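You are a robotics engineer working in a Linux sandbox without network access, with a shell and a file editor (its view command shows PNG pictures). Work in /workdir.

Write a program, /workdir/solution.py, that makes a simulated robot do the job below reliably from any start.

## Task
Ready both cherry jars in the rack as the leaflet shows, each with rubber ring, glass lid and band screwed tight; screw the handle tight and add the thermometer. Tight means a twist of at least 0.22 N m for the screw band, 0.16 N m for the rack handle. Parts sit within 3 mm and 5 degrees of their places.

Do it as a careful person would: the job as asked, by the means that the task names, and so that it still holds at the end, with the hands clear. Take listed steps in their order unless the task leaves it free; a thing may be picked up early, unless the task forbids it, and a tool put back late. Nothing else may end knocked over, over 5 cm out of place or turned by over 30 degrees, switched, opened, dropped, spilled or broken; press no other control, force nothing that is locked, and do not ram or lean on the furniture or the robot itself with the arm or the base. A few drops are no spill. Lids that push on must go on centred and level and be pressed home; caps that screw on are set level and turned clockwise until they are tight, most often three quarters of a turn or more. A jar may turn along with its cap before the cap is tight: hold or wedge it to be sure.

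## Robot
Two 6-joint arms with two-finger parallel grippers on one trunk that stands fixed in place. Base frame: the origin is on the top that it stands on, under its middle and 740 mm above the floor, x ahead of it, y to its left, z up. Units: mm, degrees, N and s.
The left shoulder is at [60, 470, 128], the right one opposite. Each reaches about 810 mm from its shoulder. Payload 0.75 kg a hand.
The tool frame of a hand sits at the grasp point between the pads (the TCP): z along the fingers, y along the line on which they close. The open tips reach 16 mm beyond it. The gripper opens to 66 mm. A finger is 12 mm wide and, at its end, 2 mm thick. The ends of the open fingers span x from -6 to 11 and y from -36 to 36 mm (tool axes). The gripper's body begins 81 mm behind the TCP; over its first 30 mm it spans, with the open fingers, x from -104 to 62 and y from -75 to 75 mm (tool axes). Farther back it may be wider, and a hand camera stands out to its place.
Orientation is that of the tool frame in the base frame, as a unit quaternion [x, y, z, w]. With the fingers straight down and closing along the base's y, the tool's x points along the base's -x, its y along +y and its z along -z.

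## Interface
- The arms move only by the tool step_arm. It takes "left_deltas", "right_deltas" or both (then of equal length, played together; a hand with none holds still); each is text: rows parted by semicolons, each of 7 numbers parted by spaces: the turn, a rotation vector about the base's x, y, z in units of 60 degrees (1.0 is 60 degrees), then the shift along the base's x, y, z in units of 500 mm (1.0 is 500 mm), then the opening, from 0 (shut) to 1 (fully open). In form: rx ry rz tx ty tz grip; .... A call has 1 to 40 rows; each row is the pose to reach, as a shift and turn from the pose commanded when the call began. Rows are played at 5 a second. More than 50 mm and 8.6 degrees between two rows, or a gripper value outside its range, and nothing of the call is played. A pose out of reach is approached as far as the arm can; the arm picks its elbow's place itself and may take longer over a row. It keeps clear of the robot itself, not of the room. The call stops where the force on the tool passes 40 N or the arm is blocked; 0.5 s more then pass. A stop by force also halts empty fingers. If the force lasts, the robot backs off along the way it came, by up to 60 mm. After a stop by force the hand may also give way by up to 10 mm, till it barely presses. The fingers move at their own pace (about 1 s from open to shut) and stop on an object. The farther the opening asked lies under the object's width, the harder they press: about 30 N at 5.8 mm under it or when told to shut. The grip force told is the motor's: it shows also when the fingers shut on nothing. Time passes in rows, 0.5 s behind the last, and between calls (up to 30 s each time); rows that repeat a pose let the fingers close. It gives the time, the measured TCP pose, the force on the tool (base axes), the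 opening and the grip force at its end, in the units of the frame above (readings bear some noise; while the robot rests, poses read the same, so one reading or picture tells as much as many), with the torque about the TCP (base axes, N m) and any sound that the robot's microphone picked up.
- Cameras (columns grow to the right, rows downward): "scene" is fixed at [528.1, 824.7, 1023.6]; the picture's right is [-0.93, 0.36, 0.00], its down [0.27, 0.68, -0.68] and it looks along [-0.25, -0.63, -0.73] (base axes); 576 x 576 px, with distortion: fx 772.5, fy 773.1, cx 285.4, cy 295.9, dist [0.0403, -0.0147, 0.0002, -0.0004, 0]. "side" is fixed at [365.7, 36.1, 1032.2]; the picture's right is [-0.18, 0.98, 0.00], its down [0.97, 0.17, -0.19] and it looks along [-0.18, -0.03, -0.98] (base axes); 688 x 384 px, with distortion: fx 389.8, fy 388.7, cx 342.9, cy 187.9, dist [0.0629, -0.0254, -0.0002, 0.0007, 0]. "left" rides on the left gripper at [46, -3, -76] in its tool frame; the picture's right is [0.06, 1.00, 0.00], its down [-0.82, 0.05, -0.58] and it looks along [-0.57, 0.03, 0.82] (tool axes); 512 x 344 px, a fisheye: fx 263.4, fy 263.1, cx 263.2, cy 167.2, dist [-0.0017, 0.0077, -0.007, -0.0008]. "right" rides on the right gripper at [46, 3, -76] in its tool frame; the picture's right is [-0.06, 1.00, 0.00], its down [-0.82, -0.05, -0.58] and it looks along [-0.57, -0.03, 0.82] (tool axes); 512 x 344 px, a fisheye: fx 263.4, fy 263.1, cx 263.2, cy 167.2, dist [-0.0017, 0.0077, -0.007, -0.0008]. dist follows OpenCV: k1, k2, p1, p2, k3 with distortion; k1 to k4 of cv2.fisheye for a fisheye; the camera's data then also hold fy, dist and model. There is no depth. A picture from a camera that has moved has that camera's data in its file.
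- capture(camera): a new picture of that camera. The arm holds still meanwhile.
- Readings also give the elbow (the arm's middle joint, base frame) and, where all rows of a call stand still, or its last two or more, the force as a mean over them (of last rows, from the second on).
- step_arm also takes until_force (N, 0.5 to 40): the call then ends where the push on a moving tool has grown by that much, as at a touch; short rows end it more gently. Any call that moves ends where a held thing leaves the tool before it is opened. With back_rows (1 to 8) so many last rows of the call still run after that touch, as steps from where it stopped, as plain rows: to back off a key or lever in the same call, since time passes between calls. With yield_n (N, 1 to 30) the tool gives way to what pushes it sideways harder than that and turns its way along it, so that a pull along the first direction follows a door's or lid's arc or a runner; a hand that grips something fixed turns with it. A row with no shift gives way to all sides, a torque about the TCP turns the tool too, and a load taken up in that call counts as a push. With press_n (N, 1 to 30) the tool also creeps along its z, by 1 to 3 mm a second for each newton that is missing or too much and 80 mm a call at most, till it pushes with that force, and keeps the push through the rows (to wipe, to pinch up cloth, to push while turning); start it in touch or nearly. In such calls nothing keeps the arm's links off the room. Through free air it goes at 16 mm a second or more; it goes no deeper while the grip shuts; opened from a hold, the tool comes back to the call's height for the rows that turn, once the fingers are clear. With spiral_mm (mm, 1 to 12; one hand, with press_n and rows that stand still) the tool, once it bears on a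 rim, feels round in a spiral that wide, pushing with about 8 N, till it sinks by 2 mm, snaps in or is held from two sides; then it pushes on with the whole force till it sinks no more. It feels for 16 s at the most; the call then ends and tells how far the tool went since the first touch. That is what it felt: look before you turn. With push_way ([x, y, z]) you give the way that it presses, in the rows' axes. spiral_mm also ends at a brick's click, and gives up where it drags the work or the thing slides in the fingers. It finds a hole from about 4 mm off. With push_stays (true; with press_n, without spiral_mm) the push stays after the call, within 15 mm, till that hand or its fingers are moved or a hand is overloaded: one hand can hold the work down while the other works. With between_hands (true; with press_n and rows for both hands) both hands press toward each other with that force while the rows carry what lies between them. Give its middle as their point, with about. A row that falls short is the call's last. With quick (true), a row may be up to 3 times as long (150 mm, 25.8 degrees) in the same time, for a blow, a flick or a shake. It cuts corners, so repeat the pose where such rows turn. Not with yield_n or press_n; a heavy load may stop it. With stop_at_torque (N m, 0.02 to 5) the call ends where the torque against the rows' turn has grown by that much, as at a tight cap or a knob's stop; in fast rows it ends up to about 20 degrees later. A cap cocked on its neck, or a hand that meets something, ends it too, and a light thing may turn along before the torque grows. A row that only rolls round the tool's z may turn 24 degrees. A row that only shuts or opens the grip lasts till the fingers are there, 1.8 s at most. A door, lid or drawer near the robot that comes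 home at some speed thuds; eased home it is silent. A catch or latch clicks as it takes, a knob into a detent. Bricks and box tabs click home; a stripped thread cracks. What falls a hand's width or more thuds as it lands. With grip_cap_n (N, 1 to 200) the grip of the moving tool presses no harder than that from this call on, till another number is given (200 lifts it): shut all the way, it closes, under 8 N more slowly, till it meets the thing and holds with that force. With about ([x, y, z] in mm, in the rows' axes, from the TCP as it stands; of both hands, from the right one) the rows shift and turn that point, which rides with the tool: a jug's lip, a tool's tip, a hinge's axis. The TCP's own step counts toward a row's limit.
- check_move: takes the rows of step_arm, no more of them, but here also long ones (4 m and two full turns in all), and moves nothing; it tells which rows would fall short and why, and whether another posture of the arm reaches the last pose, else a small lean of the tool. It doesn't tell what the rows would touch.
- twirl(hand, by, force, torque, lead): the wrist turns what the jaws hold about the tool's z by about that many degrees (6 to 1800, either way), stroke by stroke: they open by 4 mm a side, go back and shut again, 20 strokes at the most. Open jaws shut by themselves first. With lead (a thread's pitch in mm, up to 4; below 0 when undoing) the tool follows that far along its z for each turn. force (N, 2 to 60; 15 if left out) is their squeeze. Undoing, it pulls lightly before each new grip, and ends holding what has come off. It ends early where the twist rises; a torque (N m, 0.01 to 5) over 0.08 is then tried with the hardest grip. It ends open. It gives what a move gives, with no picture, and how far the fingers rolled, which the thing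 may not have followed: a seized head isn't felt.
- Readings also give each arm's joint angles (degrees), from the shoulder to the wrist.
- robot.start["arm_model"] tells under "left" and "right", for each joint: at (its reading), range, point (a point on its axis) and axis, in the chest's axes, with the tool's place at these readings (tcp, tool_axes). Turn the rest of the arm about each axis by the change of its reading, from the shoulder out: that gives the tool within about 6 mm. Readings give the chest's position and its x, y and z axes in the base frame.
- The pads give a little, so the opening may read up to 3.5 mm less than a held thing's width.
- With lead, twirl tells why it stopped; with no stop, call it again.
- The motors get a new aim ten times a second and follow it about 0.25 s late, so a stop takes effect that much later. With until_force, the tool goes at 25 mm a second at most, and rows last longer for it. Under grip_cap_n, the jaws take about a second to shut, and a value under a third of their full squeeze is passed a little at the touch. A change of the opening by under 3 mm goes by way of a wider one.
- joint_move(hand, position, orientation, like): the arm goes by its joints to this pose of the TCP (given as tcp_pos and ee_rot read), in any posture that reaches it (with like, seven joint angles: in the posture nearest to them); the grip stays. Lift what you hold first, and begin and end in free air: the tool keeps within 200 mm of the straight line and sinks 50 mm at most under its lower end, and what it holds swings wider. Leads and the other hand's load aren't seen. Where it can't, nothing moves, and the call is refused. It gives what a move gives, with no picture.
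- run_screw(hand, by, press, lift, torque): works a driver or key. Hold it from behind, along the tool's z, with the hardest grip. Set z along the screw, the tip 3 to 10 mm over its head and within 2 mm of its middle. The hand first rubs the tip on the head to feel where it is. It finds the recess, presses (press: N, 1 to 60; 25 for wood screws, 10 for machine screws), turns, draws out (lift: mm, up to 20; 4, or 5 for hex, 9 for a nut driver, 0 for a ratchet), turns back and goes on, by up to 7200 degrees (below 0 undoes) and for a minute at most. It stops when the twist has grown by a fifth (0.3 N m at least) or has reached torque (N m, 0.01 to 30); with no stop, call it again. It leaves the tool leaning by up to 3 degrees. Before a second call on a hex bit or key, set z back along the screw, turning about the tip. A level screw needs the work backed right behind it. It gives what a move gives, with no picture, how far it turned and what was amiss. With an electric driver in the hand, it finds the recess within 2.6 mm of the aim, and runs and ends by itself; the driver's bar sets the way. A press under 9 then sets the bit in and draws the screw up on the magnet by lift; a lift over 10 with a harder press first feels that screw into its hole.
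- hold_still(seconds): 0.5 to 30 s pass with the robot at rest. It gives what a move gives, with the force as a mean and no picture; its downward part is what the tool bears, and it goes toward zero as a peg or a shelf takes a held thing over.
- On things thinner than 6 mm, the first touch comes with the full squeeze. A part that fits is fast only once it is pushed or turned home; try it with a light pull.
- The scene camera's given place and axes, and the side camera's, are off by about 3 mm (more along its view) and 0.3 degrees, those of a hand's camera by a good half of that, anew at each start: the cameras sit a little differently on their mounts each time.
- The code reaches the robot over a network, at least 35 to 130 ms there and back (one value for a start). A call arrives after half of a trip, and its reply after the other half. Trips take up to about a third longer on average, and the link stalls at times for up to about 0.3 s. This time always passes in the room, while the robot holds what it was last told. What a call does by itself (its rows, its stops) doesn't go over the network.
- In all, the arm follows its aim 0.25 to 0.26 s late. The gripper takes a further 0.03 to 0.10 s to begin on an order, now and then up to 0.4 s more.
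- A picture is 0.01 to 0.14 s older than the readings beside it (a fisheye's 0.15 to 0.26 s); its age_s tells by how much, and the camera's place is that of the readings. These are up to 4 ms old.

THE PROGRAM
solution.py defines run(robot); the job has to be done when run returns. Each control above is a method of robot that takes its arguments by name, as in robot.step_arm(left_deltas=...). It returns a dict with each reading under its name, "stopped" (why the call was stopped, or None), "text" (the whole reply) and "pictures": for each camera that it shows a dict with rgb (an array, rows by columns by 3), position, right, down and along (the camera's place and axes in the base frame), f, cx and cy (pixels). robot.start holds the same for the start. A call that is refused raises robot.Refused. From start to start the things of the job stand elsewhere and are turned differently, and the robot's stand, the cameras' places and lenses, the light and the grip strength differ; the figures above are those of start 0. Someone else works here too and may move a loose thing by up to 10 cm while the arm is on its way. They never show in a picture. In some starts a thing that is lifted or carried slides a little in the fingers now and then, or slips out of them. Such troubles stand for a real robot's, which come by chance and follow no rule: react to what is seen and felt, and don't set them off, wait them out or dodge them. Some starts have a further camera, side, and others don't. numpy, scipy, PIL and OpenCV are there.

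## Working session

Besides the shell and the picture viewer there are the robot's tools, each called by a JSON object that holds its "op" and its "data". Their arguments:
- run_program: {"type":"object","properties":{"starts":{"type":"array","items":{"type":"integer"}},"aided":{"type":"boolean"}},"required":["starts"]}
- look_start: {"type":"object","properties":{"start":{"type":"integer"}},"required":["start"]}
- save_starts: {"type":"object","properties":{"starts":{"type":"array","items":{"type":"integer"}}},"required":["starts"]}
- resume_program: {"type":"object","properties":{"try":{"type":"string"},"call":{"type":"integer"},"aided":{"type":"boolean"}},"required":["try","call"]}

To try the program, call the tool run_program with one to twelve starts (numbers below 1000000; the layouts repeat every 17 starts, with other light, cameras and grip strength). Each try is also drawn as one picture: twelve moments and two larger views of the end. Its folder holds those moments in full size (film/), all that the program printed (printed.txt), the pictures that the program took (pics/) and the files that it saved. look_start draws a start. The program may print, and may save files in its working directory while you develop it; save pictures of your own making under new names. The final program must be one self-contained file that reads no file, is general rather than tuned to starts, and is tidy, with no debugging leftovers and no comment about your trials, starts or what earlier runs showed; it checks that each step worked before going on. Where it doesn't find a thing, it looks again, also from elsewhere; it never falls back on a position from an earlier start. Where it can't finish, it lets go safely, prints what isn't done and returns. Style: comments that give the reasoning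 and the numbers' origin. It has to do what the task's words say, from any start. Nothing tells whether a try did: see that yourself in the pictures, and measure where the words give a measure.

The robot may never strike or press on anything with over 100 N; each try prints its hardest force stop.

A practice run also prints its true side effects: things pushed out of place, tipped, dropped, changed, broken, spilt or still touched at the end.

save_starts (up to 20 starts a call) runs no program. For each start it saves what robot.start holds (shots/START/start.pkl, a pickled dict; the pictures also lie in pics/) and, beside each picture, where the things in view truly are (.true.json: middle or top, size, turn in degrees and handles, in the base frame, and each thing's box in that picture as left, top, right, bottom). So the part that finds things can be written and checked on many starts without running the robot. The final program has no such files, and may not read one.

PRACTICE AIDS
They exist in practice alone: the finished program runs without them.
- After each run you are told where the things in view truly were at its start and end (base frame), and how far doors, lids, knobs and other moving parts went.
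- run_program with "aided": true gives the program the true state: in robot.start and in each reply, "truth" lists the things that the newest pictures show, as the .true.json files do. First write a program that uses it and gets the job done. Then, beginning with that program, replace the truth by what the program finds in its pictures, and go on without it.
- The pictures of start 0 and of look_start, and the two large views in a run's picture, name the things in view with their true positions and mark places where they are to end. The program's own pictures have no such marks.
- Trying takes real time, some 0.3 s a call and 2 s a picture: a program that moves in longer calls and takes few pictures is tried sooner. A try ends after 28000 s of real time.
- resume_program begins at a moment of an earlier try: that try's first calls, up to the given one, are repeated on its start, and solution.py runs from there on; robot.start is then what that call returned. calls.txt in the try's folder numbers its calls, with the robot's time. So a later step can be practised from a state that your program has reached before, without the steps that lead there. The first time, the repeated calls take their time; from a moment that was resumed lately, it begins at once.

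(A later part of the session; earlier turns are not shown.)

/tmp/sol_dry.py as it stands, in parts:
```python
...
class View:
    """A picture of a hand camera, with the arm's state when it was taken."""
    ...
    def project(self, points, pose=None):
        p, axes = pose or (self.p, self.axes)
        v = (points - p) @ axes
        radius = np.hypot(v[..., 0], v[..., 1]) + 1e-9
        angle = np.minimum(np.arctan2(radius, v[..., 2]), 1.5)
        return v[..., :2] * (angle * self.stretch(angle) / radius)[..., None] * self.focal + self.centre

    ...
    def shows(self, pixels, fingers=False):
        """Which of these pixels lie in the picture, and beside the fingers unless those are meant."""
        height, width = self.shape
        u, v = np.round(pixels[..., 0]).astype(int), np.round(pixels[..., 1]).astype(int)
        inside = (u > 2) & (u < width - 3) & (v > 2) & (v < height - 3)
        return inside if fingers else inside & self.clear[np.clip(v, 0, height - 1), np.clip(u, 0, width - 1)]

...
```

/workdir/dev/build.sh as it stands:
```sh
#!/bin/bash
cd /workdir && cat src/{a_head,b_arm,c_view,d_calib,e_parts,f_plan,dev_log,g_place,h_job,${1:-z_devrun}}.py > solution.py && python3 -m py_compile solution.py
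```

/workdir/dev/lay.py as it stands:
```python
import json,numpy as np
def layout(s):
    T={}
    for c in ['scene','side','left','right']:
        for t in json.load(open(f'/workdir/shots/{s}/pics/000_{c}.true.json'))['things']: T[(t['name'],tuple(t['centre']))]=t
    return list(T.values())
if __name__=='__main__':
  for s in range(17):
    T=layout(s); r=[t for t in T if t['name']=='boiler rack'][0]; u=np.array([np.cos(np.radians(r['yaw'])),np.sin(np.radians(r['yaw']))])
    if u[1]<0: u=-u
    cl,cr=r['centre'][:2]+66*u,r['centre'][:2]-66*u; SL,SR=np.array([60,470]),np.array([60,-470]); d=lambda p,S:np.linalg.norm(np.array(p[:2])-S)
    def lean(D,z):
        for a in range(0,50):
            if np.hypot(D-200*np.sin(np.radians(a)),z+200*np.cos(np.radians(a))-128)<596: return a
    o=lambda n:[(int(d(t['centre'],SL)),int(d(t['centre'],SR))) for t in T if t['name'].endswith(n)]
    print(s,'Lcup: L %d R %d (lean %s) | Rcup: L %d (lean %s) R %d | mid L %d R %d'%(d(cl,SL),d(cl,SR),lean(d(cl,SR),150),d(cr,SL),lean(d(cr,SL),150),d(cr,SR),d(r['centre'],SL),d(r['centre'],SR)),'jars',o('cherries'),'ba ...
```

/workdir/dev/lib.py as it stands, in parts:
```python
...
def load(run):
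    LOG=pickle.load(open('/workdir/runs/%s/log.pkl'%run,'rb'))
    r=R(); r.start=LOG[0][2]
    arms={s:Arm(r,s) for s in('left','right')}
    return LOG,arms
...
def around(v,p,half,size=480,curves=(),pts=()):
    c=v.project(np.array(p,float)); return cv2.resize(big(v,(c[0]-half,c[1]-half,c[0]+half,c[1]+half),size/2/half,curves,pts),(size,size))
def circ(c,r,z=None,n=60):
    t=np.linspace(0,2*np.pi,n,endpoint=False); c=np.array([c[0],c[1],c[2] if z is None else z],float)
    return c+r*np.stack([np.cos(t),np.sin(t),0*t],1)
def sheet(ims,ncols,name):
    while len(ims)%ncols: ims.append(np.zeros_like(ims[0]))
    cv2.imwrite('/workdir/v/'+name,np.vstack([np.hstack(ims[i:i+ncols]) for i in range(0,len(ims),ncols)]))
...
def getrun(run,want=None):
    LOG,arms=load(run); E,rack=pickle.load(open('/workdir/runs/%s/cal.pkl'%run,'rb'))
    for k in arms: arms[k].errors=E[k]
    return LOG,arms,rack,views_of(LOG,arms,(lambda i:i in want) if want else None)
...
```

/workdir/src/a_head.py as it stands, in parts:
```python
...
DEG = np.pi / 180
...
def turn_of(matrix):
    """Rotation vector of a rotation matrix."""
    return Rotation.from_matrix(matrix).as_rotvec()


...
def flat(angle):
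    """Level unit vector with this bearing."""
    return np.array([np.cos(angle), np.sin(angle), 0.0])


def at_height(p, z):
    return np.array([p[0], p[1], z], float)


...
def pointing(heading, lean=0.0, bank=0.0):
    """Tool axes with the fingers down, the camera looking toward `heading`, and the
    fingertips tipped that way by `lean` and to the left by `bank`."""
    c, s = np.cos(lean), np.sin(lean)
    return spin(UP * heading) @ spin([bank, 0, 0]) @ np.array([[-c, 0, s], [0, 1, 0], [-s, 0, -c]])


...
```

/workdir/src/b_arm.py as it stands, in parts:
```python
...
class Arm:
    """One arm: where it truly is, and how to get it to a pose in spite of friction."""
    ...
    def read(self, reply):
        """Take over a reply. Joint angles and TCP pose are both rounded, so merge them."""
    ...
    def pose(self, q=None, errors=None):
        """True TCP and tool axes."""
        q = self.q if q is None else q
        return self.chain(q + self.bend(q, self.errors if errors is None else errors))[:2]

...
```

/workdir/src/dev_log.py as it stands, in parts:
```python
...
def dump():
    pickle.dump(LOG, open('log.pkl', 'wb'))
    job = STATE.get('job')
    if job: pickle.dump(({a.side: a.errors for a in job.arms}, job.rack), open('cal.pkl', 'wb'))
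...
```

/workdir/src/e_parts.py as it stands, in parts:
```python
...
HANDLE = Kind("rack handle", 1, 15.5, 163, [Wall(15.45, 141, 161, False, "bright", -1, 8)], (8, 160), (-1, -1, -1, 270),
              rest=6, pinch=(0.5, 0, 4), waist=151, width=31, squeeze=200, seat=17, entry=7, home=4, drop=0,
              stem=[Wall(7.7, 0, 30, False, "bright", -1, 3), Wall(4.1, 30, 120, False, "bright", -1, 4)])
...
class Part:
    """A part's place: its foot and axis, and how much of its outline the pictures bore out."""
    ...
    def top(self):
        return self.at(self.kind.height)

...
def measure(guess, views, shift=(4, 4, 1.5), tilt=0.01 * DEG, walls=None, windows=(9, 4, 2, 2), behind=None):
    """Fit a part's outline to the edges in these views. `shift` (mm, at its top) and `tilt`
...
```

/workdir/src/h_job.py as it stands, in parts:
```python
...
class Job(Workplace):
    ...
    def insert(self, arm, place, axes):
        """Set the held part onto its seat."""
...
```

```bash
cd /workdir && grep -v '   lower' runs/021_start1/dev.txt | awk '$1>=765 && $1<=805' | cut -c1-150; echo; grep -v '   lower\|TEXT' runs/021_start12/dev.txt | awk '$1>=195 && $1<=215' | cut -c1-150; grep -h 'TEXT' runs/021_start12/dev.txt | head -1 | cut -c1-50; echo; grep -v '   lower\|TEXT' runs/021_start28/dev.txt | awk '$1>=410 && $1<=510' | cut -c1-150
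```

```text
769 ##### handle onto its stud t 1117.4
769 ===== rack handle stud left -74.38 0.0
778 locate tube [ 4.12  1.83 -0.13] 0.94 None
778 locate stud [-0.26  0.11 -0.  ] 1.0
778 pick rack handle [149.68  72.91   5.66] heading -77
782 TROUBLE the rack handle has been moved r rack [197, 1, 22] y59.0 t0 | erries [163, -56, 61] y98.0 t0 | r ring [230, 58, 106] y109.0 t0 | ss lid [1
785 ===== rack handle stud left -73.88 0.0
789 locate tube [ 0.02 -0.33 -0.01] 1.0 None
789 locate stud [0.02 0.01 0.  ] 0.71
789 pick rack handle [-32.09 265.65   3.08] heading -114
793 TROUBLE the rack handle has been moved r rack [197, 1, 22] y59.0 t0 | erries [163, -56, 61] y98.0 t0 | r ring [230, 58, 106] y109.0 t0 | ss lid [1
796 ===== rack handle stud left -73.88 0.0
800 locate tube [0.37 0.33 0.08] 0.94 None
800 locate stud [-0.15 -0.04  0.  ] 0.67
800 pick rack handle [58.67 13.27  3.84] heading -30
804 TROUBLE the rack handle has been moved r rack [197, 1, 22] y59.0 t0 | erries [163, -56, 61] y98.0 t0 | r ring [230, 58, 106] y109.0 t0 | ss lid [1

196 SITS jar [-0.22 -0.58  0.68] tilt 0.0 1.0 True ('off', array([7.8, 0.2, 0.7]), [8.0, 114.0], 'tilt', 0)
196 ##### rubber rings onto the jars t 294.6
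196 ##### fit rubber ring first cup t 294.6
196 ===== rubber ring first cup left -155.21 0.0
200 locate jar [-0.62 -1.53  0.47] 1.0 ('off', array([ 7.1, -0.8,  0.5]), [8.0, 114.0], 'tilt', 0)
200 pick rubber ring [ 12.98 336.6   16.06] heading -109
210 close [ 15.92 335.45  16.58] [0.08 0.09 0.37] 1.0 ('off', array([9.9, 0.4, 0.1]), [16.0, 20.0], 'tilt', 0)
208 TEXT None ["left hand out of reach, approached

413 locate jar [-1.61  1.25  0.83] 0.87 ('off', array([-5.1,  2. ,  0.8]), [8.0, 114.0], 'tilt', 0)
413 pick screw band [ 37.92 318.57  -0.23] heading -128
421 close [ 37.32 316.82  -0.77] [0.37 0.43 0.22] 0.84 ('off', array([-3.7,  2.8, -0.6]), [0.0, 29.0], 'tilt', 0)
466 TROUBLE the fingers do not get down round the screw band r rack [171, 46, 22] y89.0 t0 | erries [170, -21, 61] y49.0 t0 | r ring [171, 111, 106] y
469 ===== screw band first cup left -73.43 0.0
475 locate jar [0.26 0.03 0.85] 0.86 ('off', array([-4.8,  2. ,  0.9]), [8.0, 114.0], 'tilt', 0)
475 pick screw band [ 36.95 316.4   -0.99] heading -128
483 close [ 37.36 317.02  -0.9 ] [ 0.06  0.65 -0.02] 0.86 ('off', array([-3.6,  3. , -0.7]), [0.0, 29.0], 'tilt', 0)
487 TROUBLE the fingers do not get down round the screw band r rack [171, 46, 22] y89.0 t0 | erries [170, -21, 61] y49.0 t0 | r ring [171, 111, 106] y
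490 ===== screw band first cup left -73.39 0.0
496 locate jar [-0.15 -0.26  0.71] 0.86 ('off', array([-4.9,  1.8,  0.7]), [8.0, 114.0], 'tilt', 0)
496 pick screw band [ 37.3  316.37  -0.88] heading -128
504 close [ 37.47 316.74  -0.9 ] [0.12 0.46 0.06] 0.88 ('off', array([-3.5,  2.7, -0.8]), [0.0, 29.0], 'tilt', 0)
```

```bash
cd /workdir && grep -v '   lower' runs/021_start1/dev.txt | awk '$1<=125' | grep -v ' left (\| right (' | cut -c1-150 | head -30; grep 'pick rack' runs/021_start1/dev.txt; for n in 12 20 28 33 17 21 24; do grep -h '^[0-9]* \(rack handle\|thermometer\) ' runs/021_start$n/dev.txt | cut -c1-100 | sed "s/^/$n: /"; done
```

```text
0 ##### finding the rack and the parts t 0.0
20 rack [196.85   2.71] 59.2 [0.23 0.13]
55 rack [197.71   0.48] 59.25 [0.23 0.14 0.14 0.19 0.2  0.27]
70 tube [np.int64(6), np.int64(0)]
85 rack [194.43  -0.25] 58.84 [ 0.23  0.13  0.18  0.2   0.25  0.44  0.33 16.84  0.29  0.31]
85 rack [196.77   2.06] 59.16 [0.23 0.13 0.14 0.21 0.24 0.28 0.17 0.19 0.19]
102 rack [196.29   1.91] 59.23 [0.26 0.17 0.14 0.21 0.24 0.28 0.18 0.19 0.18 0.23 0.15 0.31]
102 glass lid [289.62 178.26  -1.15] 2.5 ('off', array([ 1.6,  0.3, -0.9]), [0.0, 13.0], 'tilt', 0)
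102 screw band [179.44 177.56  -3.24] 2.5 ('off', array([ 0.4,  0.6, -3.1]), [0.0, 29.0], 'tilt', 0)
102 glass lid [331.51 263.59  -1.18] 2.0 ('off', array([ 1.5,  1.6, -0.9]), [0.0, 13.0], 'tilt', 0)
102 screw band [135.87 285.63   0.23] 2.5 ('off', array([-0.1,  0.6,  0.4]), [0.0, 29.0], 'tilt', 0)
102 rack handle [-32.09 265.65   3.08] 0.62 ('off', array([-52.1, 155.7,  -3.4]), [6.0, 169.0], 'tilt', 0)
102 rack handle [58.67 13.27  3.84] 0.61 ('off', array([ 38.7, -96.7,  -2.7]), [6.0, 169.0], 'tilt', 0)
102 thermometer [  3.26 187.6    4.53] 2.0 ('off', array([ 0.3, -0.4, -1.5]), [6.0, 158.0], 'tilt', 0)
102 jar [  56.21 -175.54   -2.12] 2.5 ('off', array([ 0.2, -1.5, -2.1]), [0.0, 106.0], 'tilt', 0)
102 rubber ring [ 277.82 -204.35    9.24] 2.5 ('off', array([ 3.8, -1.3, -7.3]), [16.0, 20.0], 'tilt', 0)
102 jar [ 177.65 -289.37   -1.41] 2.5 ('off', array([ 2.6, -0.4, -1.4]), [0.0, 106.0], 'tilt', 0)
102 rubber ring [ 268.48 -284.15   17.02] 2.5 ('off', array([ 2.5, -1.2,  0.5]), [16.0, 20.0], 'tilt', 0)
102 rack handle [252.67 -84.87   6.25] 0.6 ('off', array([ 232.7, -194.9,   -0.2]), [6.0, 169.0], 'tilt', 0)
102 screw band [ 263.83 -282.7    -0.41] 0.6 ('off', array([  84.8, -459.7,   -0.3]), [0.0, 29.0], 'tilt', 0)
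102 rack handle [149.68  72.91   5.66] 0.88 ('off', array([129.7, -37.1,  -0.8]), [6.0, 169.0], 'tilt', 0)
102 ##### jars into the rack t 162.0
102 ##### fit jar first cup t 162.0
102 ===== jar first cup right -237.83 4.0
110 locate holes (7, array([-0.09,  0.19,  0.  ]))
110 pick jar [ 177.65 -289.37   -1.41] heading 57
117 close [ 175.08 -288.26   -0.45] [0.24 0.31 0.19] 1.0 ('off', array([ 0.1,  0.7, -0.4]), [0.0, 106.0], 'tilt', 0)
124 gripped 48.0 [-0.83 -0.27 -0.56] turn [ 0.25  0.23 -0.18]
778 pick rack handle [149.68  72.91   5.66] heading -77
789 pick rack handle [-32.09 265.65   3.08] heading -114
800 pick rack handle [58.67 13.27  3.84] heading -30
814 pick rack handle [136.92 -89.23   6.46] heading 79
825 pick rack handle [252.67 -84.87   6.25] heading 63
838 pick rack handle [149.68  72.91   5.66] heading -77
12: 104 rack handle [235.08  47.51   5.42] 1.31 ('off', array([ 29.1, 245.5,  -1.1]), [6.0, 169.0], 'til
12: 104 rack handle [239.31  -6.68   6.19] 0.67 ('off', array([ 33.3, 191.3,  -0.3]), [6.0, 169.0], 'til
12: 104 thermometer [ 253.4  -267.03    4.47] 2.5 ('off', array([ 6.4, -1. , -1.5]), [6.0, 158.0], 'tilt
12: 104 rack handle [ 211.43 -197.36    5.75] 1.71 ('off', array([ 5.4,  0.6, -0.7]), [6.0, 169.0], 'til
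20: 104 rack handle [ 55.23 128.82   1.75] 1.71 ('off', array([ 3.2, -3.2, -4.7]), [6.0, 169.0], 'tilt',
20: 104 thermometer [ 16.86 203.87   0.47] 2.0 ('off', array([ 0.9,  0.9, -5.5]), [6.0, 158.0], 'tilt', 
28: 101 rack handle [ -1.7  143.82   3.55] 0.94 ('off', array([-1.7,  2.8, -3. ]), [6.0, 169.0], 'tilt',
28: 101 rack handle [-42.18 255.55   5.2 ] 0.65 ('off', array([-42.2, 114.5,  -1.3]), [6.0, 169.0], 'til
28: 101 thermometer [ 40.69 211.91   5.34] 1.94 ('off', array([-2.3,  3.9, -0.7]), [6.0, 158.0], 'tilt',
28: 101 rack handle [110.86  10.02   8.11] 0.6 ('off', array([ 110.9, -131. ,    1.6]), [6.0, 169.0], 't
28: 101 rack handle [ 118.81 -124.28    1.3 ] 0.77 ('off', array([ 118.8, -265.3,   -5.2]), [6.0, 169.0]
28: 101 rack handle [117.1  -60.02   7.13] 0.65 ('off', array([ 117.1, -201. ,    0.6]), [6.0, 169.0], '
33: 104 rack handle [ -0.3  180.86   2.58] 1.88 ('off', array([ 2.7,  0.9, -3.9]), [6.0, 169.0], 'tilt',
33: 104 rack handle [-40.96 251.18   4.65] 0.76 ('off', array([-38. ,  71.2,  -1.9]), [6.0, 169.0], 'til
33: 104 thermometer [ -6.53 262.13   4.75] 1.96 ('off', array([ 5.5,  2.1, -1.3]), [6.0, 158.0], 'tilt',
17: 104 thermometer [ 32.51 312.45   6.02] 1.82 ('off', array([14.5,  2.5,  0. ]), [6.0, 158.0], 'tilt',
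17: 104 rack handle [ 54.5  236.41   5.48] 1.82 ('off', array([12.5,  3.4, -1. ]), [6.0, 169.0], 'tilt',
17: 104 rack handle [247.1    5.17   5.52] 0.72 ('off', array([ 205.1, -227.8,   -1. ]), [6.0, 169.0], '
21: 95 thermometer [ 29.08 209.45   2.57] 1.92 ('off', array([-6.9, -1.6, -3.4]), [6.0, 158.0], 'tilt', 
21: 95 rack handle [155.58  66.26   4.9 ] 0.64 ('off', array([147.6, -69.7,  -1.6]), [6.0, 169.0], 'tilt
21: 95 thermometer [ 257.08 -254.73    7.98] 0.62 ('off', array([ 221.1, -465.7,    2. ]), [6.0, 158.0],
24: 97 rack handle [ 51.43 182.89   3.39] 2.5 ('off', array([-0.6, -0.1, -3.1]), [6.0, 169.0], 'tilt', 0
24: 97 thermometer [ 26.71 259.17   4.58] 2.0 ('off', array([-0.3,  1.2, -1.4]), [6.0, 158.0], 'tilt', 0
24: 97 rack handle [73.17 71.09  5.7 ] 0.71 ('off', array([  21.2, -111.9,   -0.8]), [6.0, 169.0], 'tilt
24: 97 rack handle [104.74  -2.1    5.49] 0.71 ('off', array([  52.7, -185.1,   -1. ]), [6.0, 169.0], 't
```

```bash
cd /workdir && cat > dev/h1.py <<'E'
import sys; sys.path.insert(0,'/workdir/dev')
from lib import *
from lay import layout
import pickle
# collect all pictures of the first 125 calls of each run, with calibrated arms
out=[]
for d in sorted(glob.glob('/workdir/runs/02[01]_*')):
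    run=d.split('/')[-1]; n=int(run.split('start')[1])
    LOG,arms,rack,V=getrun(run,range(0,106))
    T=layout(n%17); tr=[t for t in T if t['name']=='boiler rack'][0]
    for i,v in V.items():
        if v.tcp[2]>200: v.channels={}; out.append((run,i,v,T))
print(len(out))
for o in out: o[2].arm=None; o[2].truth=None; del o[2].raw
pickle.dump([(r,i,v.__dict__,T) for r,i,v,T in out],open('/tmp/surv.pkl','wb'))
E
python3 dev/h1.py; ls -la /tmp/surv.pkl
cat > dev/h2.py <<'E'
import sys; sys.path.insert(0,'/workdir/dev')
from lib import *
import pickle
D=[]
for r,i,d,T in pickle.load(open('/tmp/surv.pkl','rb')):
    v=View.__new__(View); v.__dict__=d; v.raw=np.uint8(np.clip(v.rgb,0,255)); v.i=i; D.append((r,i,v,T))
def true_of(T,name): return [np.array(t['centre']) for t in T if t['name']==name]
E
cat > dev/h3.py <<'E'
exec(open('/workdir/dev/h2.py').read())
ims=[]
for r,i,v,T in D:
    if r=='021_start1':
        c=true_of(T,'rack handle')[0]; top=at_height(c,160)
        if v.shows(v.project(top[None]),True)[0]:
            ims.append(around(v,top,70,300,[circ(top,15.5,167)]))
            print(i,v.p, [ (p.foot,round(p.support,2)) for p in [measure(Part(HANDLE,at_height(c,6)),[v])]])
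sheet(ims,4,'a.png')
E
python3 dev/h3.py
```

```text
297
-rw-r--r-- 1 agent agent 680273600 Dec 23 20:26 /tmp/surv.pkl
5 [125.78 174.14 310.87] [(array([ 17.12, 107.11,   1.79]), np.float64(0.98))]
8 [270.95  69.53 297.86] [(array([ 20., 110.,   6.]), np.float64(0.0))]
11 [196.54  92.97 301.93] [(array([ 15.46, 108.3 ,   2.58]), np.float64(1.0))]
14 [131.63 221.22 289.77] [(array([ 17.32, 106.55,   3.09]), np.float64(0.88))]
27 [277.04 255.55 328.5 ] [(array([ 20., 110.,   6.]), np.float64(0.0))]
30 [170.15 344.59 332.32] [(array([ 19.46, 109.42,   6.19]), np.float64(0.12))]
33 [ 57.33 263.67 332.31] [(array([ 20.94, 109.15,   6.04]), np.float64(0.35))]
36 [169.16 196.81 331.25] [(array([ 20., 110.,   6.]), np.float64(0.0))]
40 [ 147.67 -170.58  312.6 ] [(array([ 20., 110.,   6.]), np.float64(0.0))]
49 [ 134.44 -215.24  291.76] [(array([ 20., 110.,   6.]), np.float64(0.0))]
52 [221.43 -91.67 304.29] [(array([ 18.17, 109.57,   6.23]), np.float64(0.31))]
55 [293.41 -66.72 297.07] [(array([ 13.56, 112.4 ,   3.05]), np.float64(1.0))]
58 [ 266.59 -135.97  331.43] [(array([ 20., 110.,   6.]), np.float64(0.0))]
61 [ 277.86 -254.94  333.09] [(array([ 20., 110.,   6.]), np.float64(0.0))]
70 [ 168.34 -194.07  332.67] [(array([ 17.92, 110.85,   5.62]), np.float64(1.0))]
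```

View /workdir/v/a.png

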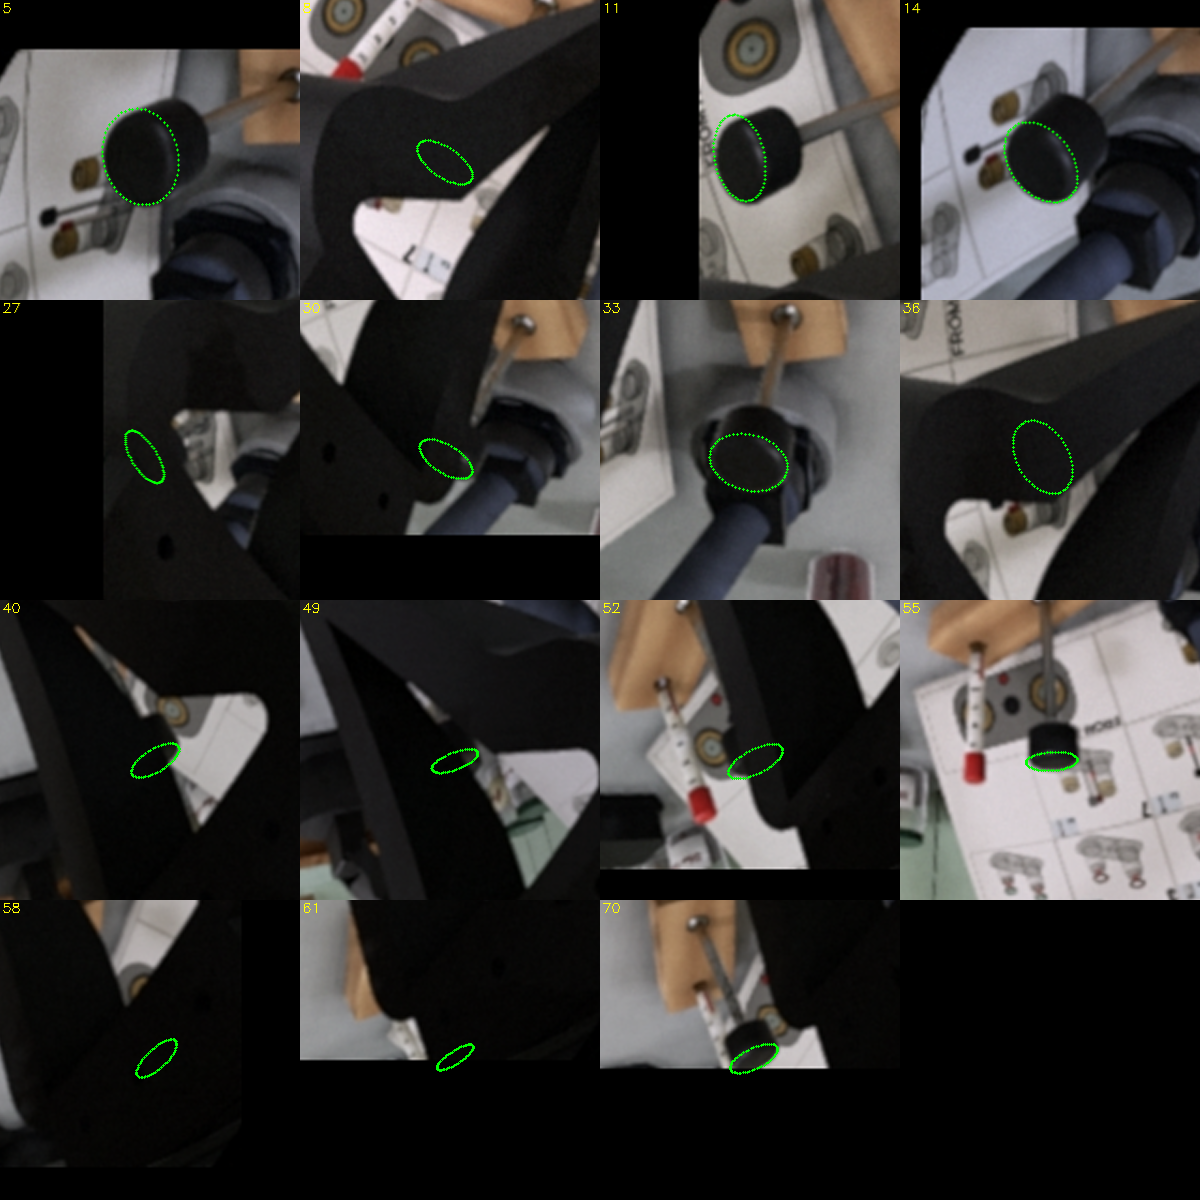

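```bash
cd /workdir && cat > src/x11.py <<'E'


def run(robot):
    import re
    arm = Arm(robot, 'left')
    p0, a0 = arm.pose()
    f = open('map.txt', 'w')
    D = np.arange(240, 99, -5)
    for b, z, rolls, leans in ((-109, 14, (0, 30, 60, 90, 120, 150, -30, -60, -90, -120, -150), (-20, -10, 0, 10, 20, 30)), (-70, 14, (0, 90, -90), (0,)), (-109, 90, (0, 90, -90), (0,)), (-109, 160, (0, 90, -90), (0,))):
        for roll in rolls:
            line = []
            for lean in leans:
                axes = pointing((b + roll) * DEG, lean * DEG)
                mid = pointing((b + roll / 2) * DEG, 0)
                poses = [(at_height(arm.shoulder + 300 * flat(b * DEG), 200), pointing(b * DEG)), (at_height(arm.shoulder + 300 * flat(b * DEG), 200), mid), (at_height(arm.shoulder + 300 * flat(b * DEG), 200), axes)] + [(at_height(arm.shoulder + d * flat(b * DEG), z), axes) for d in D]
                text = ';'.join(' '.join('%.5f' % v for v in (*(turn_of(a @ a0.T) / (60 * DEG)), *((p - p0) / 500), 1)) for p, a in poses)
                try:
                    r = robot.check_move(left_deltas=text)['text']
                except robot.Refused as e:
                    r = 'REFUSED %s' % e
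                print(b, z, roll, lean, r[:700].replace('\n', ' | '), file=f)
    f.close()
E
dev/build.sh x11
```

```text
(no output)
```

{"op": "run_program", "data": {"starts": [12], "aided": true}}

```text
start 12: the program ran to its end; ended at 6 s after 75 calls; force stops 0; side effects: none; picture: runs/022_start12/film.png
truly, at the start (base frame, mm): boiler rack middle [165.0, 2.0, 22.0], turned -66.0 degrees; open jar of cherries middle [203.0, 184.0, 53.0], turned -81.0 degrees; rubber ring middle [6.0, 335.0, 18.0], turned -78.0 degrees; glass lid middle [-14.0, -115.0, 6.0], turned -72.0 degrees; open jar of cherries middle [217.0, 296.0, 53.0], turned -83.0 degrees; rubber ring middle [23.0, 257.0, 18.0], turned -78.0 degrees; glass lid middle [19.0, -229.0, 6.0], turned -68.0 degrees; bottling thermometer middle [247.0, -266.0, 82.0], turned -59.0 degrees; screw band middle [102.0, -178.0, 14.0], turned -102.0 degrees; screw band middle [109.0, -302.0, 14.0], turned -83.0 degrees; rack handle middle [206.0, -198.0, 88.0], turned -59.0 degrees; leaflet middle [463.0, 88.0, 133.0], turned -98.0 degrees; handle holder middle [226.0, -232.0, 20.0], turned -59.0 degrees; ring board middle [14.0, 296.0, 8.0], turned -78.0 degrees
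truly, at the end (base frame, mm): boiler rack middle [165.0, 2.0, 22.0], turned -66.0 degrees; open jar of cherries middle [203.0, 184.0, 53.0], turned -81.0 degrees; rubber ring middle [6.0, 335.0, 18.0], turned -78.0 degrees; glass lid middle [-14.0, -115.0, 6.0], turned -72.0 degrees; open jar of cherries middle [217.0, 296.0, 53.0], turned -83.0 degrees; rubber ring middle [23.0, 257.0, 18.0], turned -78.0 degrees; glass lid middle [19.0, -229.0, 6.0], turned -68.0 degrees; bottling thermometer middle [247.0, -266.0, 82.0], turned -59.0 degrees; screw band middle [102.0, -178.0, 14.0], turned -102.0 degrees; screw band middle [109.0, -302.0, 14.0], turned -83.0 degrees; rack handle middle [206.0, -198.0, 88.0], turned -59.0 degrees; leaflet middle [463.0, 88.0, 133.0], turned -98.0 degrees; handle holder middle [226.0, -232.0, 20.0], turned -59.0 degrees; ring board middle [14.0, 296.0, 8.0], turned -78.0 degrees
```

```bash
cd /workdir && head -3 runs/022_start12/map.txt | cut -c1-600; python3 - <<'E'
import re
import numpy as np
D=np.arange(240,99,-5)
rows={}
for l in open('/workdir/runs/022_start12/map.txt'):
    b,z,roll,lean=l.split()[:4]
    m=re.search(r'[Rr]ows? (\d+)',l)
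    k=int(m[1]) if m else None
    rows.setdefault((b,z,roll),[]).append('%s:%s%s'%(lean, '-' if k is None else (D[k-4] if k>3 else 'r%d'%k), 'B' if "robot's body" in l else ''))
for k,v in rows.items(): print(k,v)
E
```

```text
-109 14 0 -20 left hand would fall short: row 30, 31, 32 (row 30: the arm would meet the robot's body; short by 7.0 mm and 0.0 degrees; no clear posture reaches the last pose from here)
-109 14 0 -10 left hand would fall short: row 28, 29, 30, 31, 32 (row 28: the arm would meet the robot's body; short by 4.0 mm and 0.0 degrees; no clear posture reaches the last pose from here)
-109 14 0 0 left hand would fall short: row 26, 27, 28, 29, 30, 31, 32 (row 26: the arm would meet the robot's body; short by 5.0 mm and 0.0 degrees; no clear posture reaches the last pose from here)
('-109', '14', '0') ['-20:110B', '-10:120B', '0:130B', '10:185B', '20:200B', '30:205B']
('-109', '14', '30') ['-20:130B', '-10:140B', '0:150B', '10:170B', '20:180B', '30:190B']
('-109', '14', '60') ['-20:165B', '-10:170B', '0:175B', '10:185B', '20:195B', '30:205B']
('-109', '14', '90') ['-20:175B', '-10:180B', '0:170B', '10:180B', '20:180B', '30:180B']
('-109', '14', '120') ['-20:195B', '-10:185B', '0:175B', '10:170B', '20:160B', '30:155B']
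('-109', '14', '150') ['-20:215B', '-10:165B', '0:155B', '10:140B', '20:130B', '30:130B']
('-109', '14', '-30') ['-20:135B', '-10:145B', '0:155B', '10:170B', '20:180B', '30:190B']
('-109', '14', '-60') ['-20:165B', '-10:170B', '0:175B', '10:180B', '20:195B', '30:200B']
('-109', '14', '-90') ['-20:r3', '-10:r3', '0:r3', '10:r3', '20:r3', '30:r3']
('-109', '14', '-120') ['-20:r3', '-10:r3', '0:r3', '10:r3', '20:r3', '30:r3']
('-109', '14', '-150') ['-20:r2', '-10:r2', '0:r2', '10:r2', '20:r2', '30:r2']
('-70', '14', '0') ['0:130B']
('-70', '14', '90') ['0:165B']
('-70', '14', '-90') ['0:165B']
('-109', '90', '0') ['0:115B']
('-109', '90', '90') ['0:150B']
('-109', '90', '-90') ['0:r3']
('-109', '160', '0') ['0:-']
('-109', '160', '90') ['0:-']
('-109', '160', '-90') ['0:r3']
```

```bash
cd /workdir && awk '$1>=775 && $1<=812' runs/021_start24/dev.txt | cut -c1-175; grep -c . /dev/null; awk '$1>812 && $1<=912' runs/021_start24/dev.txt | cut -c1-100 | awk 'NR%4==0' | head -30
```

```text
775 deliberate [-2.91  3.44  0.  ]
781 in hand [ 14.68   1.81 153.34] [-0.34  1.81 -0.73] top [-0.18 -0.65 -0.73] tilt 1.16 0.84 ('off', array([ 1.8,  0.5, -1. ]), [26.0, 189.0], 'tilt', 1)
784    lower [ 0.15  1.07 14.05] [  2.6 -16.9   3.4] [-1.   -1.    1.    1.   -1.    2.24]
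785    lower [ 0.44 -0.29 13.32] [  2.7 -16.5   3.8] [-0.96 -0.98  1.9   1.28 -2.    2.  ]
786    lower [0.25 0.57 8.42] [  3.6 -15.8   3.9] [-0.96 -0.82  0.48  1.61  0.2   1.85]
787    lower [0.14 0.64 8.8 ] [-0.4 -2.4 -3.2] [-1.02 -0.81  0.7   1.89 -0.66  1.83]
788    lower [0.11 0.35 9.12] [ 0.8 -2.7 -3.2] [-0.98 -0.82  0.97  1.94 -1.37  1.84]
789    lower [ 0.3  -0.51 10.12] [ 0.6 -5.9 -0.2] [-0.87 -0.79  2.    1.93 -2.    1.86]
790    lower [ 0.23 -1.02 10.24] [  1.6 -10.2   1.2] [-0.96 -0.78  2.    2.   -2.    1.45]
791    lower [-0.01 -0.39  9.09] [  2.4 -13.2   2.5] [-1.02 -0.73  1.48  2.   -0.88  1.31]
792    lower [-0.63  0.97  6.03] [-0.1 -2.5 -1.9] [-1.   -0.71  1.18  1.47 -1.22  1.32]
793    lower [-0.36 -1.03  5.95] [ 1.6 -7.5  2.2] [-1.03 -0.68  1.9   1.01 -1.82  1.31]
794    lower [-0.28 -1.47  4.93] [  2.9 -13.6   7.2] [-0.95 -0.52  1.65  0.88 -1.25  1.45]
796 TEXT None ['the left tool went since the first touch: [-2.1, -4.9, -2.8]']
796 inserted rack handle [ -0.11 -15.08   2.48] [ 2.8 -6.9 12.5] ([150.0, -68.0, 105.0], [22.0, 187.0], 3, 121.0)
798 in hand [ 13.58   1.35 150.72] [-1.1  -0.46 -2.63] top [-1.1  -0.46 -2.63] tilt 3.06 0.83 ('off', array([-0.2, -6.7, -1.4]), [22.0, 187.0], 'tilt', 4)
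798 highest 6.05 [ -1.13 -15.57   5.23] r rack [152, -69, 22] y84.0 t0 | erries [146, -134, 61] y49.0 t0 | r ring [158, -3, 106] y165.0 t0 | ss lid [146, -135, 114] y133.0 t0 
805 in hand [ -9.1    6.48 150.12] [-22.68   5.13  -0.6 ] top [ 3.22 -0.51 -0.88] tilt 8.96 0.47 ('off', array([  1.3, -11.7,   0.8]), [24.0, 189.0], 'tilt', 4)
805 TROUBLE the rack handle has swung in the fingers r rack [152, -69, 22] y84.0 t0 | erries [146, -134, 61] y49.0 t0 | r ring [158, -3, 106] y165.0 t0 | ss lid [146, -135, 11
809    lower [-1.16  2.15 24.29] [ 0.  -5.8 -0.1] [ 1.  -1.   1.  -2.5  1.   1. ]
810    lower [-1.17  1.98 21.83] [ 0.3 -6.4  1.9] [-0.77 -0.89  1.35 -2.   -1.17 -0.7 ]
811    lower [-1.21  0.49 19.6 ] [-1.3 -5.   1.4] [-1.06 -0.82  1.63 -2.   -1.98 -0.81]
812    lower [ 1.08 -1.06 18.86] [-0.4 -4.3  2.3] [ 0.87 -0.83  2.   -2.   -2.    0.44]
0
817    lower [-0.9   0.47 17.03] [-1.8 -3.2  8.8] [ 0.04  0.86  0.89 -2.   -0.45  0.95]
822    lower [-0.6   0.84 18.23] [-0.5 -4.9  3.1] [-1.09 -0.78  1.52  0.8  -2.   -2.  ]
827    lower [ 1.37  0.48 17.58] [ 0.5 -0.4  3.2] [ 2.    0.88  1.38 -1.06 -1.66  1.62]
832    lower [ 0.35  0.19 26.83] [-0.9 -0.7 -5.7] [-1.   -1.   -1.   -0.48  1.    1.  ]
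836    lower [ 1.36  0.39 17.42] [-0.5 -1.8  0.6] [ 0.09 -0.61  0.78  2.   -0.31  0.96]
840    lower [-1.83 -1.04 17.55] [-1.9 -2.6  2.6] [-0.88 -0.41  0.97 -2.    1.24 -0.88]
844    lower [ 1.42 -0.4  17.52] [-1.2 -5.7 10.1] [-1.24 -0.12  2.    1.42 -0.55 -1.41]
849    lower [ 0.77 -2.25 16.83] [ 0.1 -3.4 11.8] [-0.23  0.86  1.9   1.1  -1.06  0.27]
854    lower [ 0.37 -0.28 18.26] [-0.5 -5.5  2.3] [-0.51 -0.74  1.23  0.58 -1.52  0.1 ]
859    lower [-0.02  1.25 20.13] [ 0.  -1.3  2.7] [ 1.17  0.9   0.28 -1.43  0.54  2.  ]
864    lower [-0.8   1.22 23.11] [-0.7 -6.6  1.7] [-0.46 -0.92  0.85 -0.37 -1.03  1.42]
868    lower [ 0.75  0.21 17.08] [-0.8 -4.3  3.1] [-1.94 -0.75  1.1   2.   -1.82  0.22]
873    lower [-3.56  1.1  22.29] [-0.8  6.  -5.3] [-1.  1. -1.  1.  1. -1.]
877    lower [ 0.03  0.6  16.51] [-0.2  2.4  4.4] [ 1.72  0.95  1.11 -1.48 -2.    1.2 ]
882    lower [ 0.1   0.83 20.42] [-1.2 -5.8  2.5] [ 1.28 -0.75  0.88 -0.86 -1.57  1.43]
886    lower [-0.42 -0.83 16.81] [-0.2 -5.2  6.9] [ 1.46 -0.06  1.05 -2.    0.45  1.88]
891    lower [ 0.54  2.43 23.71] [ 1.4  5.  -4.5] [ 1.    1.   -1.   -0.32  1.    1.  ]
895    lower [ 0.47 -0.08 16.63] [-0.3 -0.6  1.8] [ 0.34  0.7   1.13  0.1  -0.78  0.37]
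900    lower [-0.18 -0.16 21.97] [-0.1 -6.   0.9] [ 0.66 -0.41  1.78 -0.69 -2.    0.01]
904    lower [ 0.02 -3.64 16.59] [-1.3 -5.   9.2] [ 0.83  0.    2.   -0.52 -0.77  0.57]
909    lower [ 0.31  1.05 15.86] [ 0.5 -1.   2.6] [-0.33  0.66  1.29 -0.56 -2.   -1.13]
```

```bash
cd /workdir && for a in "17 785 836" "20 788 810" "21 763 795" "21 1017 1050" "12 1255 1285" "12 1488 1508"; do set -- $a; echo == $1; awk -v a=$2 -v b=$3 '$1>=a && $1<=b' runs/021_start$1/dev.txt | grep -v '   lower' | sed 's/stopped in row 2.*measured one//' | cut -c1-165; done
```

```text
== 17
785 deliberate [-1.08 -4.37  0.  ]
790 in hand [  1.7   -1.23 154.52] [ 0.48 -1.23 -0.43] top [-0.46 -0.02 -0.42] tilt 0.76 0.74 ('off', array([ 6.3, -3.6, -1.7]), [24.0, 187.0], 'tilt', 1)
805 TEXT None ['the left tool went since the first touch: [6.0, -2.2, -2.8]']
805 inserted rack handle [  7.54 -11.09   2.6 ] [-0.3  6.9  8.5] ([146.0, 33.0, 105.0], [22.0, 187.0], 3, 120.0)
807 in hand [  1.03  -1.39 151.31] [-0.67 -0.17 -3.22] top [-0.67 -0.17 -3.22] tilt 3.49 0.88 ('off', array([ 5.9, -9. , -0.9]), [22.0, 187.0], 'tilt', 3)
807 highest 6.74 [  7.32 -11.78   5.8 ] r rack [141, 37, 22] y78.0 t0 | erries [128, -27, 61] y47.0 t0 | r ring [155, 102, 106] y160.0 t0 | ss lid [128, -27, 114] y6
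813 in hand [ 14.35   3.12 150.91] [13.32  4.52 -0.39] top [-1.67 -0.5   0.44] tilt 5.83 0.83 ('off', array([ 6.9, -4. , -1.8]), [24.0, 191.0], 'tilt', 6)
831 inserted rack handle [ 0.87 -1.3  -0.6 ] [ 3.2 -9.   2.1] ([140.0, 39.0, 99.0], [17.0, 181.0], 0, 120.0)
833 in hand [ 14.14   3.14 150.88] [-0.21  0.02 -0.03] top [-0.21  0.02 -0.03] tilt 1.18 0.94 ('off', array([ 7.4, -4.5, -1.1]), [17.0, 180.0], 'tilt', 0)
833 highest -0.23 [ 1.04 -1.39 -0.55] r rack [141, 38, 22] y78.0 t0 | erries [127, -26, 61] y47.0 t0 | r ring [154, 103, 106] y160.0 t0 | ss lid [128, -26, 114] y68.
== 20
788 deliberate [-4.17 -1.69  0.  ]
793 in hand [  1.93   0.11 153.17] [ 0.07  0.11 -1.18] top [ 0.29  0.13 -1.18] tilt 0.39 0.46 ('off', array([ 2.2, -2. , -1.8]), [28.0, 192.0], 'tilt', 0)
802 TEXT ']
802 seek the left arm was stopped: 
802 inserted rack handle [ 1.53  3.95 -2.26] [ 3.1 -9.7  9.3] ([184.0, -25.0, 99.0], [17.0, 180.0], 0, 131.0)
804 in hand [  1.88   0.04 151.76] [-0.05 -0.07 -1.4 ] top [-0.05 -0.07 -1.4 ] tilt 1.23 0.85 ('off', array([ 0.1, -1.8, -1.4]), [17.0, 180.0], 'tilt', 0)
804 highest -0.55 [ 1.6   3.71 -0.88] r rack [184, -25, 22] y88.0 t0 | erries [186, 41, 61] y146.0 t0 | r ring [186, 42, 106] y166.0 t0 | ss lid [180, -92, 114] y52.
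== 21
763 deliberate [-3.37 -2.98  0.  ]
767 in hand [ -0.84   0.02 154.3 ] [ 1.42  0.02 -0.45] top [-0.02  0.05 -0.46] tilt 0.2 0.85 ('off', array([-2.8,  0.3, -1.5]), [28.0, 192.0], 'tilt', 1)
787 TEXT ']
787 seek the left arm was stopped: 
787 inserted rack handle [ 3.45 -1.94 -0.63] [-2.6  4.5 -3.9] ([213.0, -12.0, 99.0], [17.0, 180.0], 0, 97.0)
789 in hand [ -1.05  -0.07 153.74] [-0.21 -0.09 -0.56] top [-0.21 -0.09 -0.56] tilt 2.38 0.94 ('off', array([-3.6, -2.7, -0.5]), [17.0, 180.0], 'tilt', 0)
789 highest 0.68 [ 3.25 -2.11  0.03] r rack [212, -12, 22] y76.0 t0 | erries [229, 53, 61] y148.0 t0 | r ring [229, 52, 106] y83.0 t0 | ss lid [229, 52, 114] y66.0 t
== 21
1017 deliberate [-4.5  -0.11  0.  ]
1022 in hand [  4.31   0.68 128.33] [ 1.18  0.68 -3.83] top [ 1.24 -0.02 -3.83] tilt 0.18 0.74 ('off', array([-3.5, -0.2, -1.2]), [28.0, 181.0], 'tilt', 1)
1043 inserted thermometer [ 0.69 -0.28  0.01] [ 4.8 -8.9  1.2] ([254.0, -23.0, 85.0], [9.0, 161.0], 1, -34.0)
1045 in hand [  4.17   0.81 128.3 ] [-0.14  0.13 -0.03] top [-0.14  0.13 -0.03] tilt 0.04 1.0 ('off', array([-3.7, -0.8,  0.6]), [9.0, 161.0], 'tilt', 1)
1045 highest 1.58 [ 0.5  -0.31  0.07] r rack [214, -12, 22] y74.0 t0 | erries [233, 52, 61] y147.0 t0 | r ring [232, 52, 106] y82.0 t0 | ss lid [233, 52, 114] y65.0 
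1049 SITS thermometer [-2.01 -0.81  0.55] tilt 0.0 1.0 True ('off', array([-3.8, -0.2,  0.5]), [8.0, 160.0], 'tilt', 0)
== 12
1255 deliberate [ 3.89 -2.26  0.  ]
1261 in hand [  2.16  -0.17 154.06] [ 0.13 -0.17 -0.52] top [-0.54  0.34 -0.51] tilt 0.87 0.81 ('off', array([7.8, 0.1, 0. ]), [25.0, 188.0], 'tilt', 1)
1277 TEXT ']
1277 seek the right arm was stopped: 
1277 inserted rack handle [-2.55  3.43 -0.53] [0.7 2.1 1.3] ([166.0, -3.0, 99.0], [17.0, 180.0], 0, -42.0)
1279 in hand [  1.72  -0.28 153.46] [-0.44 -0.11 -0.6 ] top [-0.44 -0.11 -0.6 ] tilt 2.07 0.91 ('off', array([ 8.2,  2.1, -0.5]), [17.0, 180.0], 'tilt', 0)
1279 highest 0.63 [-2.32  3.96  0.07] r rack [166, -3, 22] y-65.0 t0 | erries [139, 57, 61] y-96.0 t0 | ss lid [193, -63, 113] y118.0 t0 | erries [193, -63, 61] y-17
== 12
1488 deliberate [0.42 4.48 0.  ]
1493 in hand [  1.57   0.98 130.07] [-0.59  0.98 -0.51] top [ 0.06  0.07 -0.5 ] tilt 0.62 0.9 ('off', array([7.9, 0.3, 0.5]), [24.0, 177.0], 'tilt', 0)
1502 TEXT ']
1502 seek the right arm was stopped: 
1502 inserted thermometer [-1.26 -2.51 -2.57] [2.9 4.1 7.3] ([131.0, -21.0, 84.0], [8.0, 160.0], 2, -85.0)
1504 in hand [  1.32   1.33 129.69] [-0.25  0.35 -0.38] top [-0.25  0.35 -0.38] tilt 1.06 1.0 ('off', array([ 6.8,  1.6, -0.6]), [8.0, 160.0], 'tilt', 2)
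1504 highest -0.49 [-1.04 -1.76 -2.13] r rack [171, -4, 22] y-63.0 t0 | erries [140, 55, 61] y-96.0 t0 | ss lid [200, -63, 113] y120.0 t0 | erries [200, -63, 61] y-1
1508 SITS thermometer [ 0.64  0.33 -0.11] tilt 0.0 1.0 True ('off', array([ 7. ,  0.2, -0.1]), [8.0, 160.0], 'tilt', 0)
```

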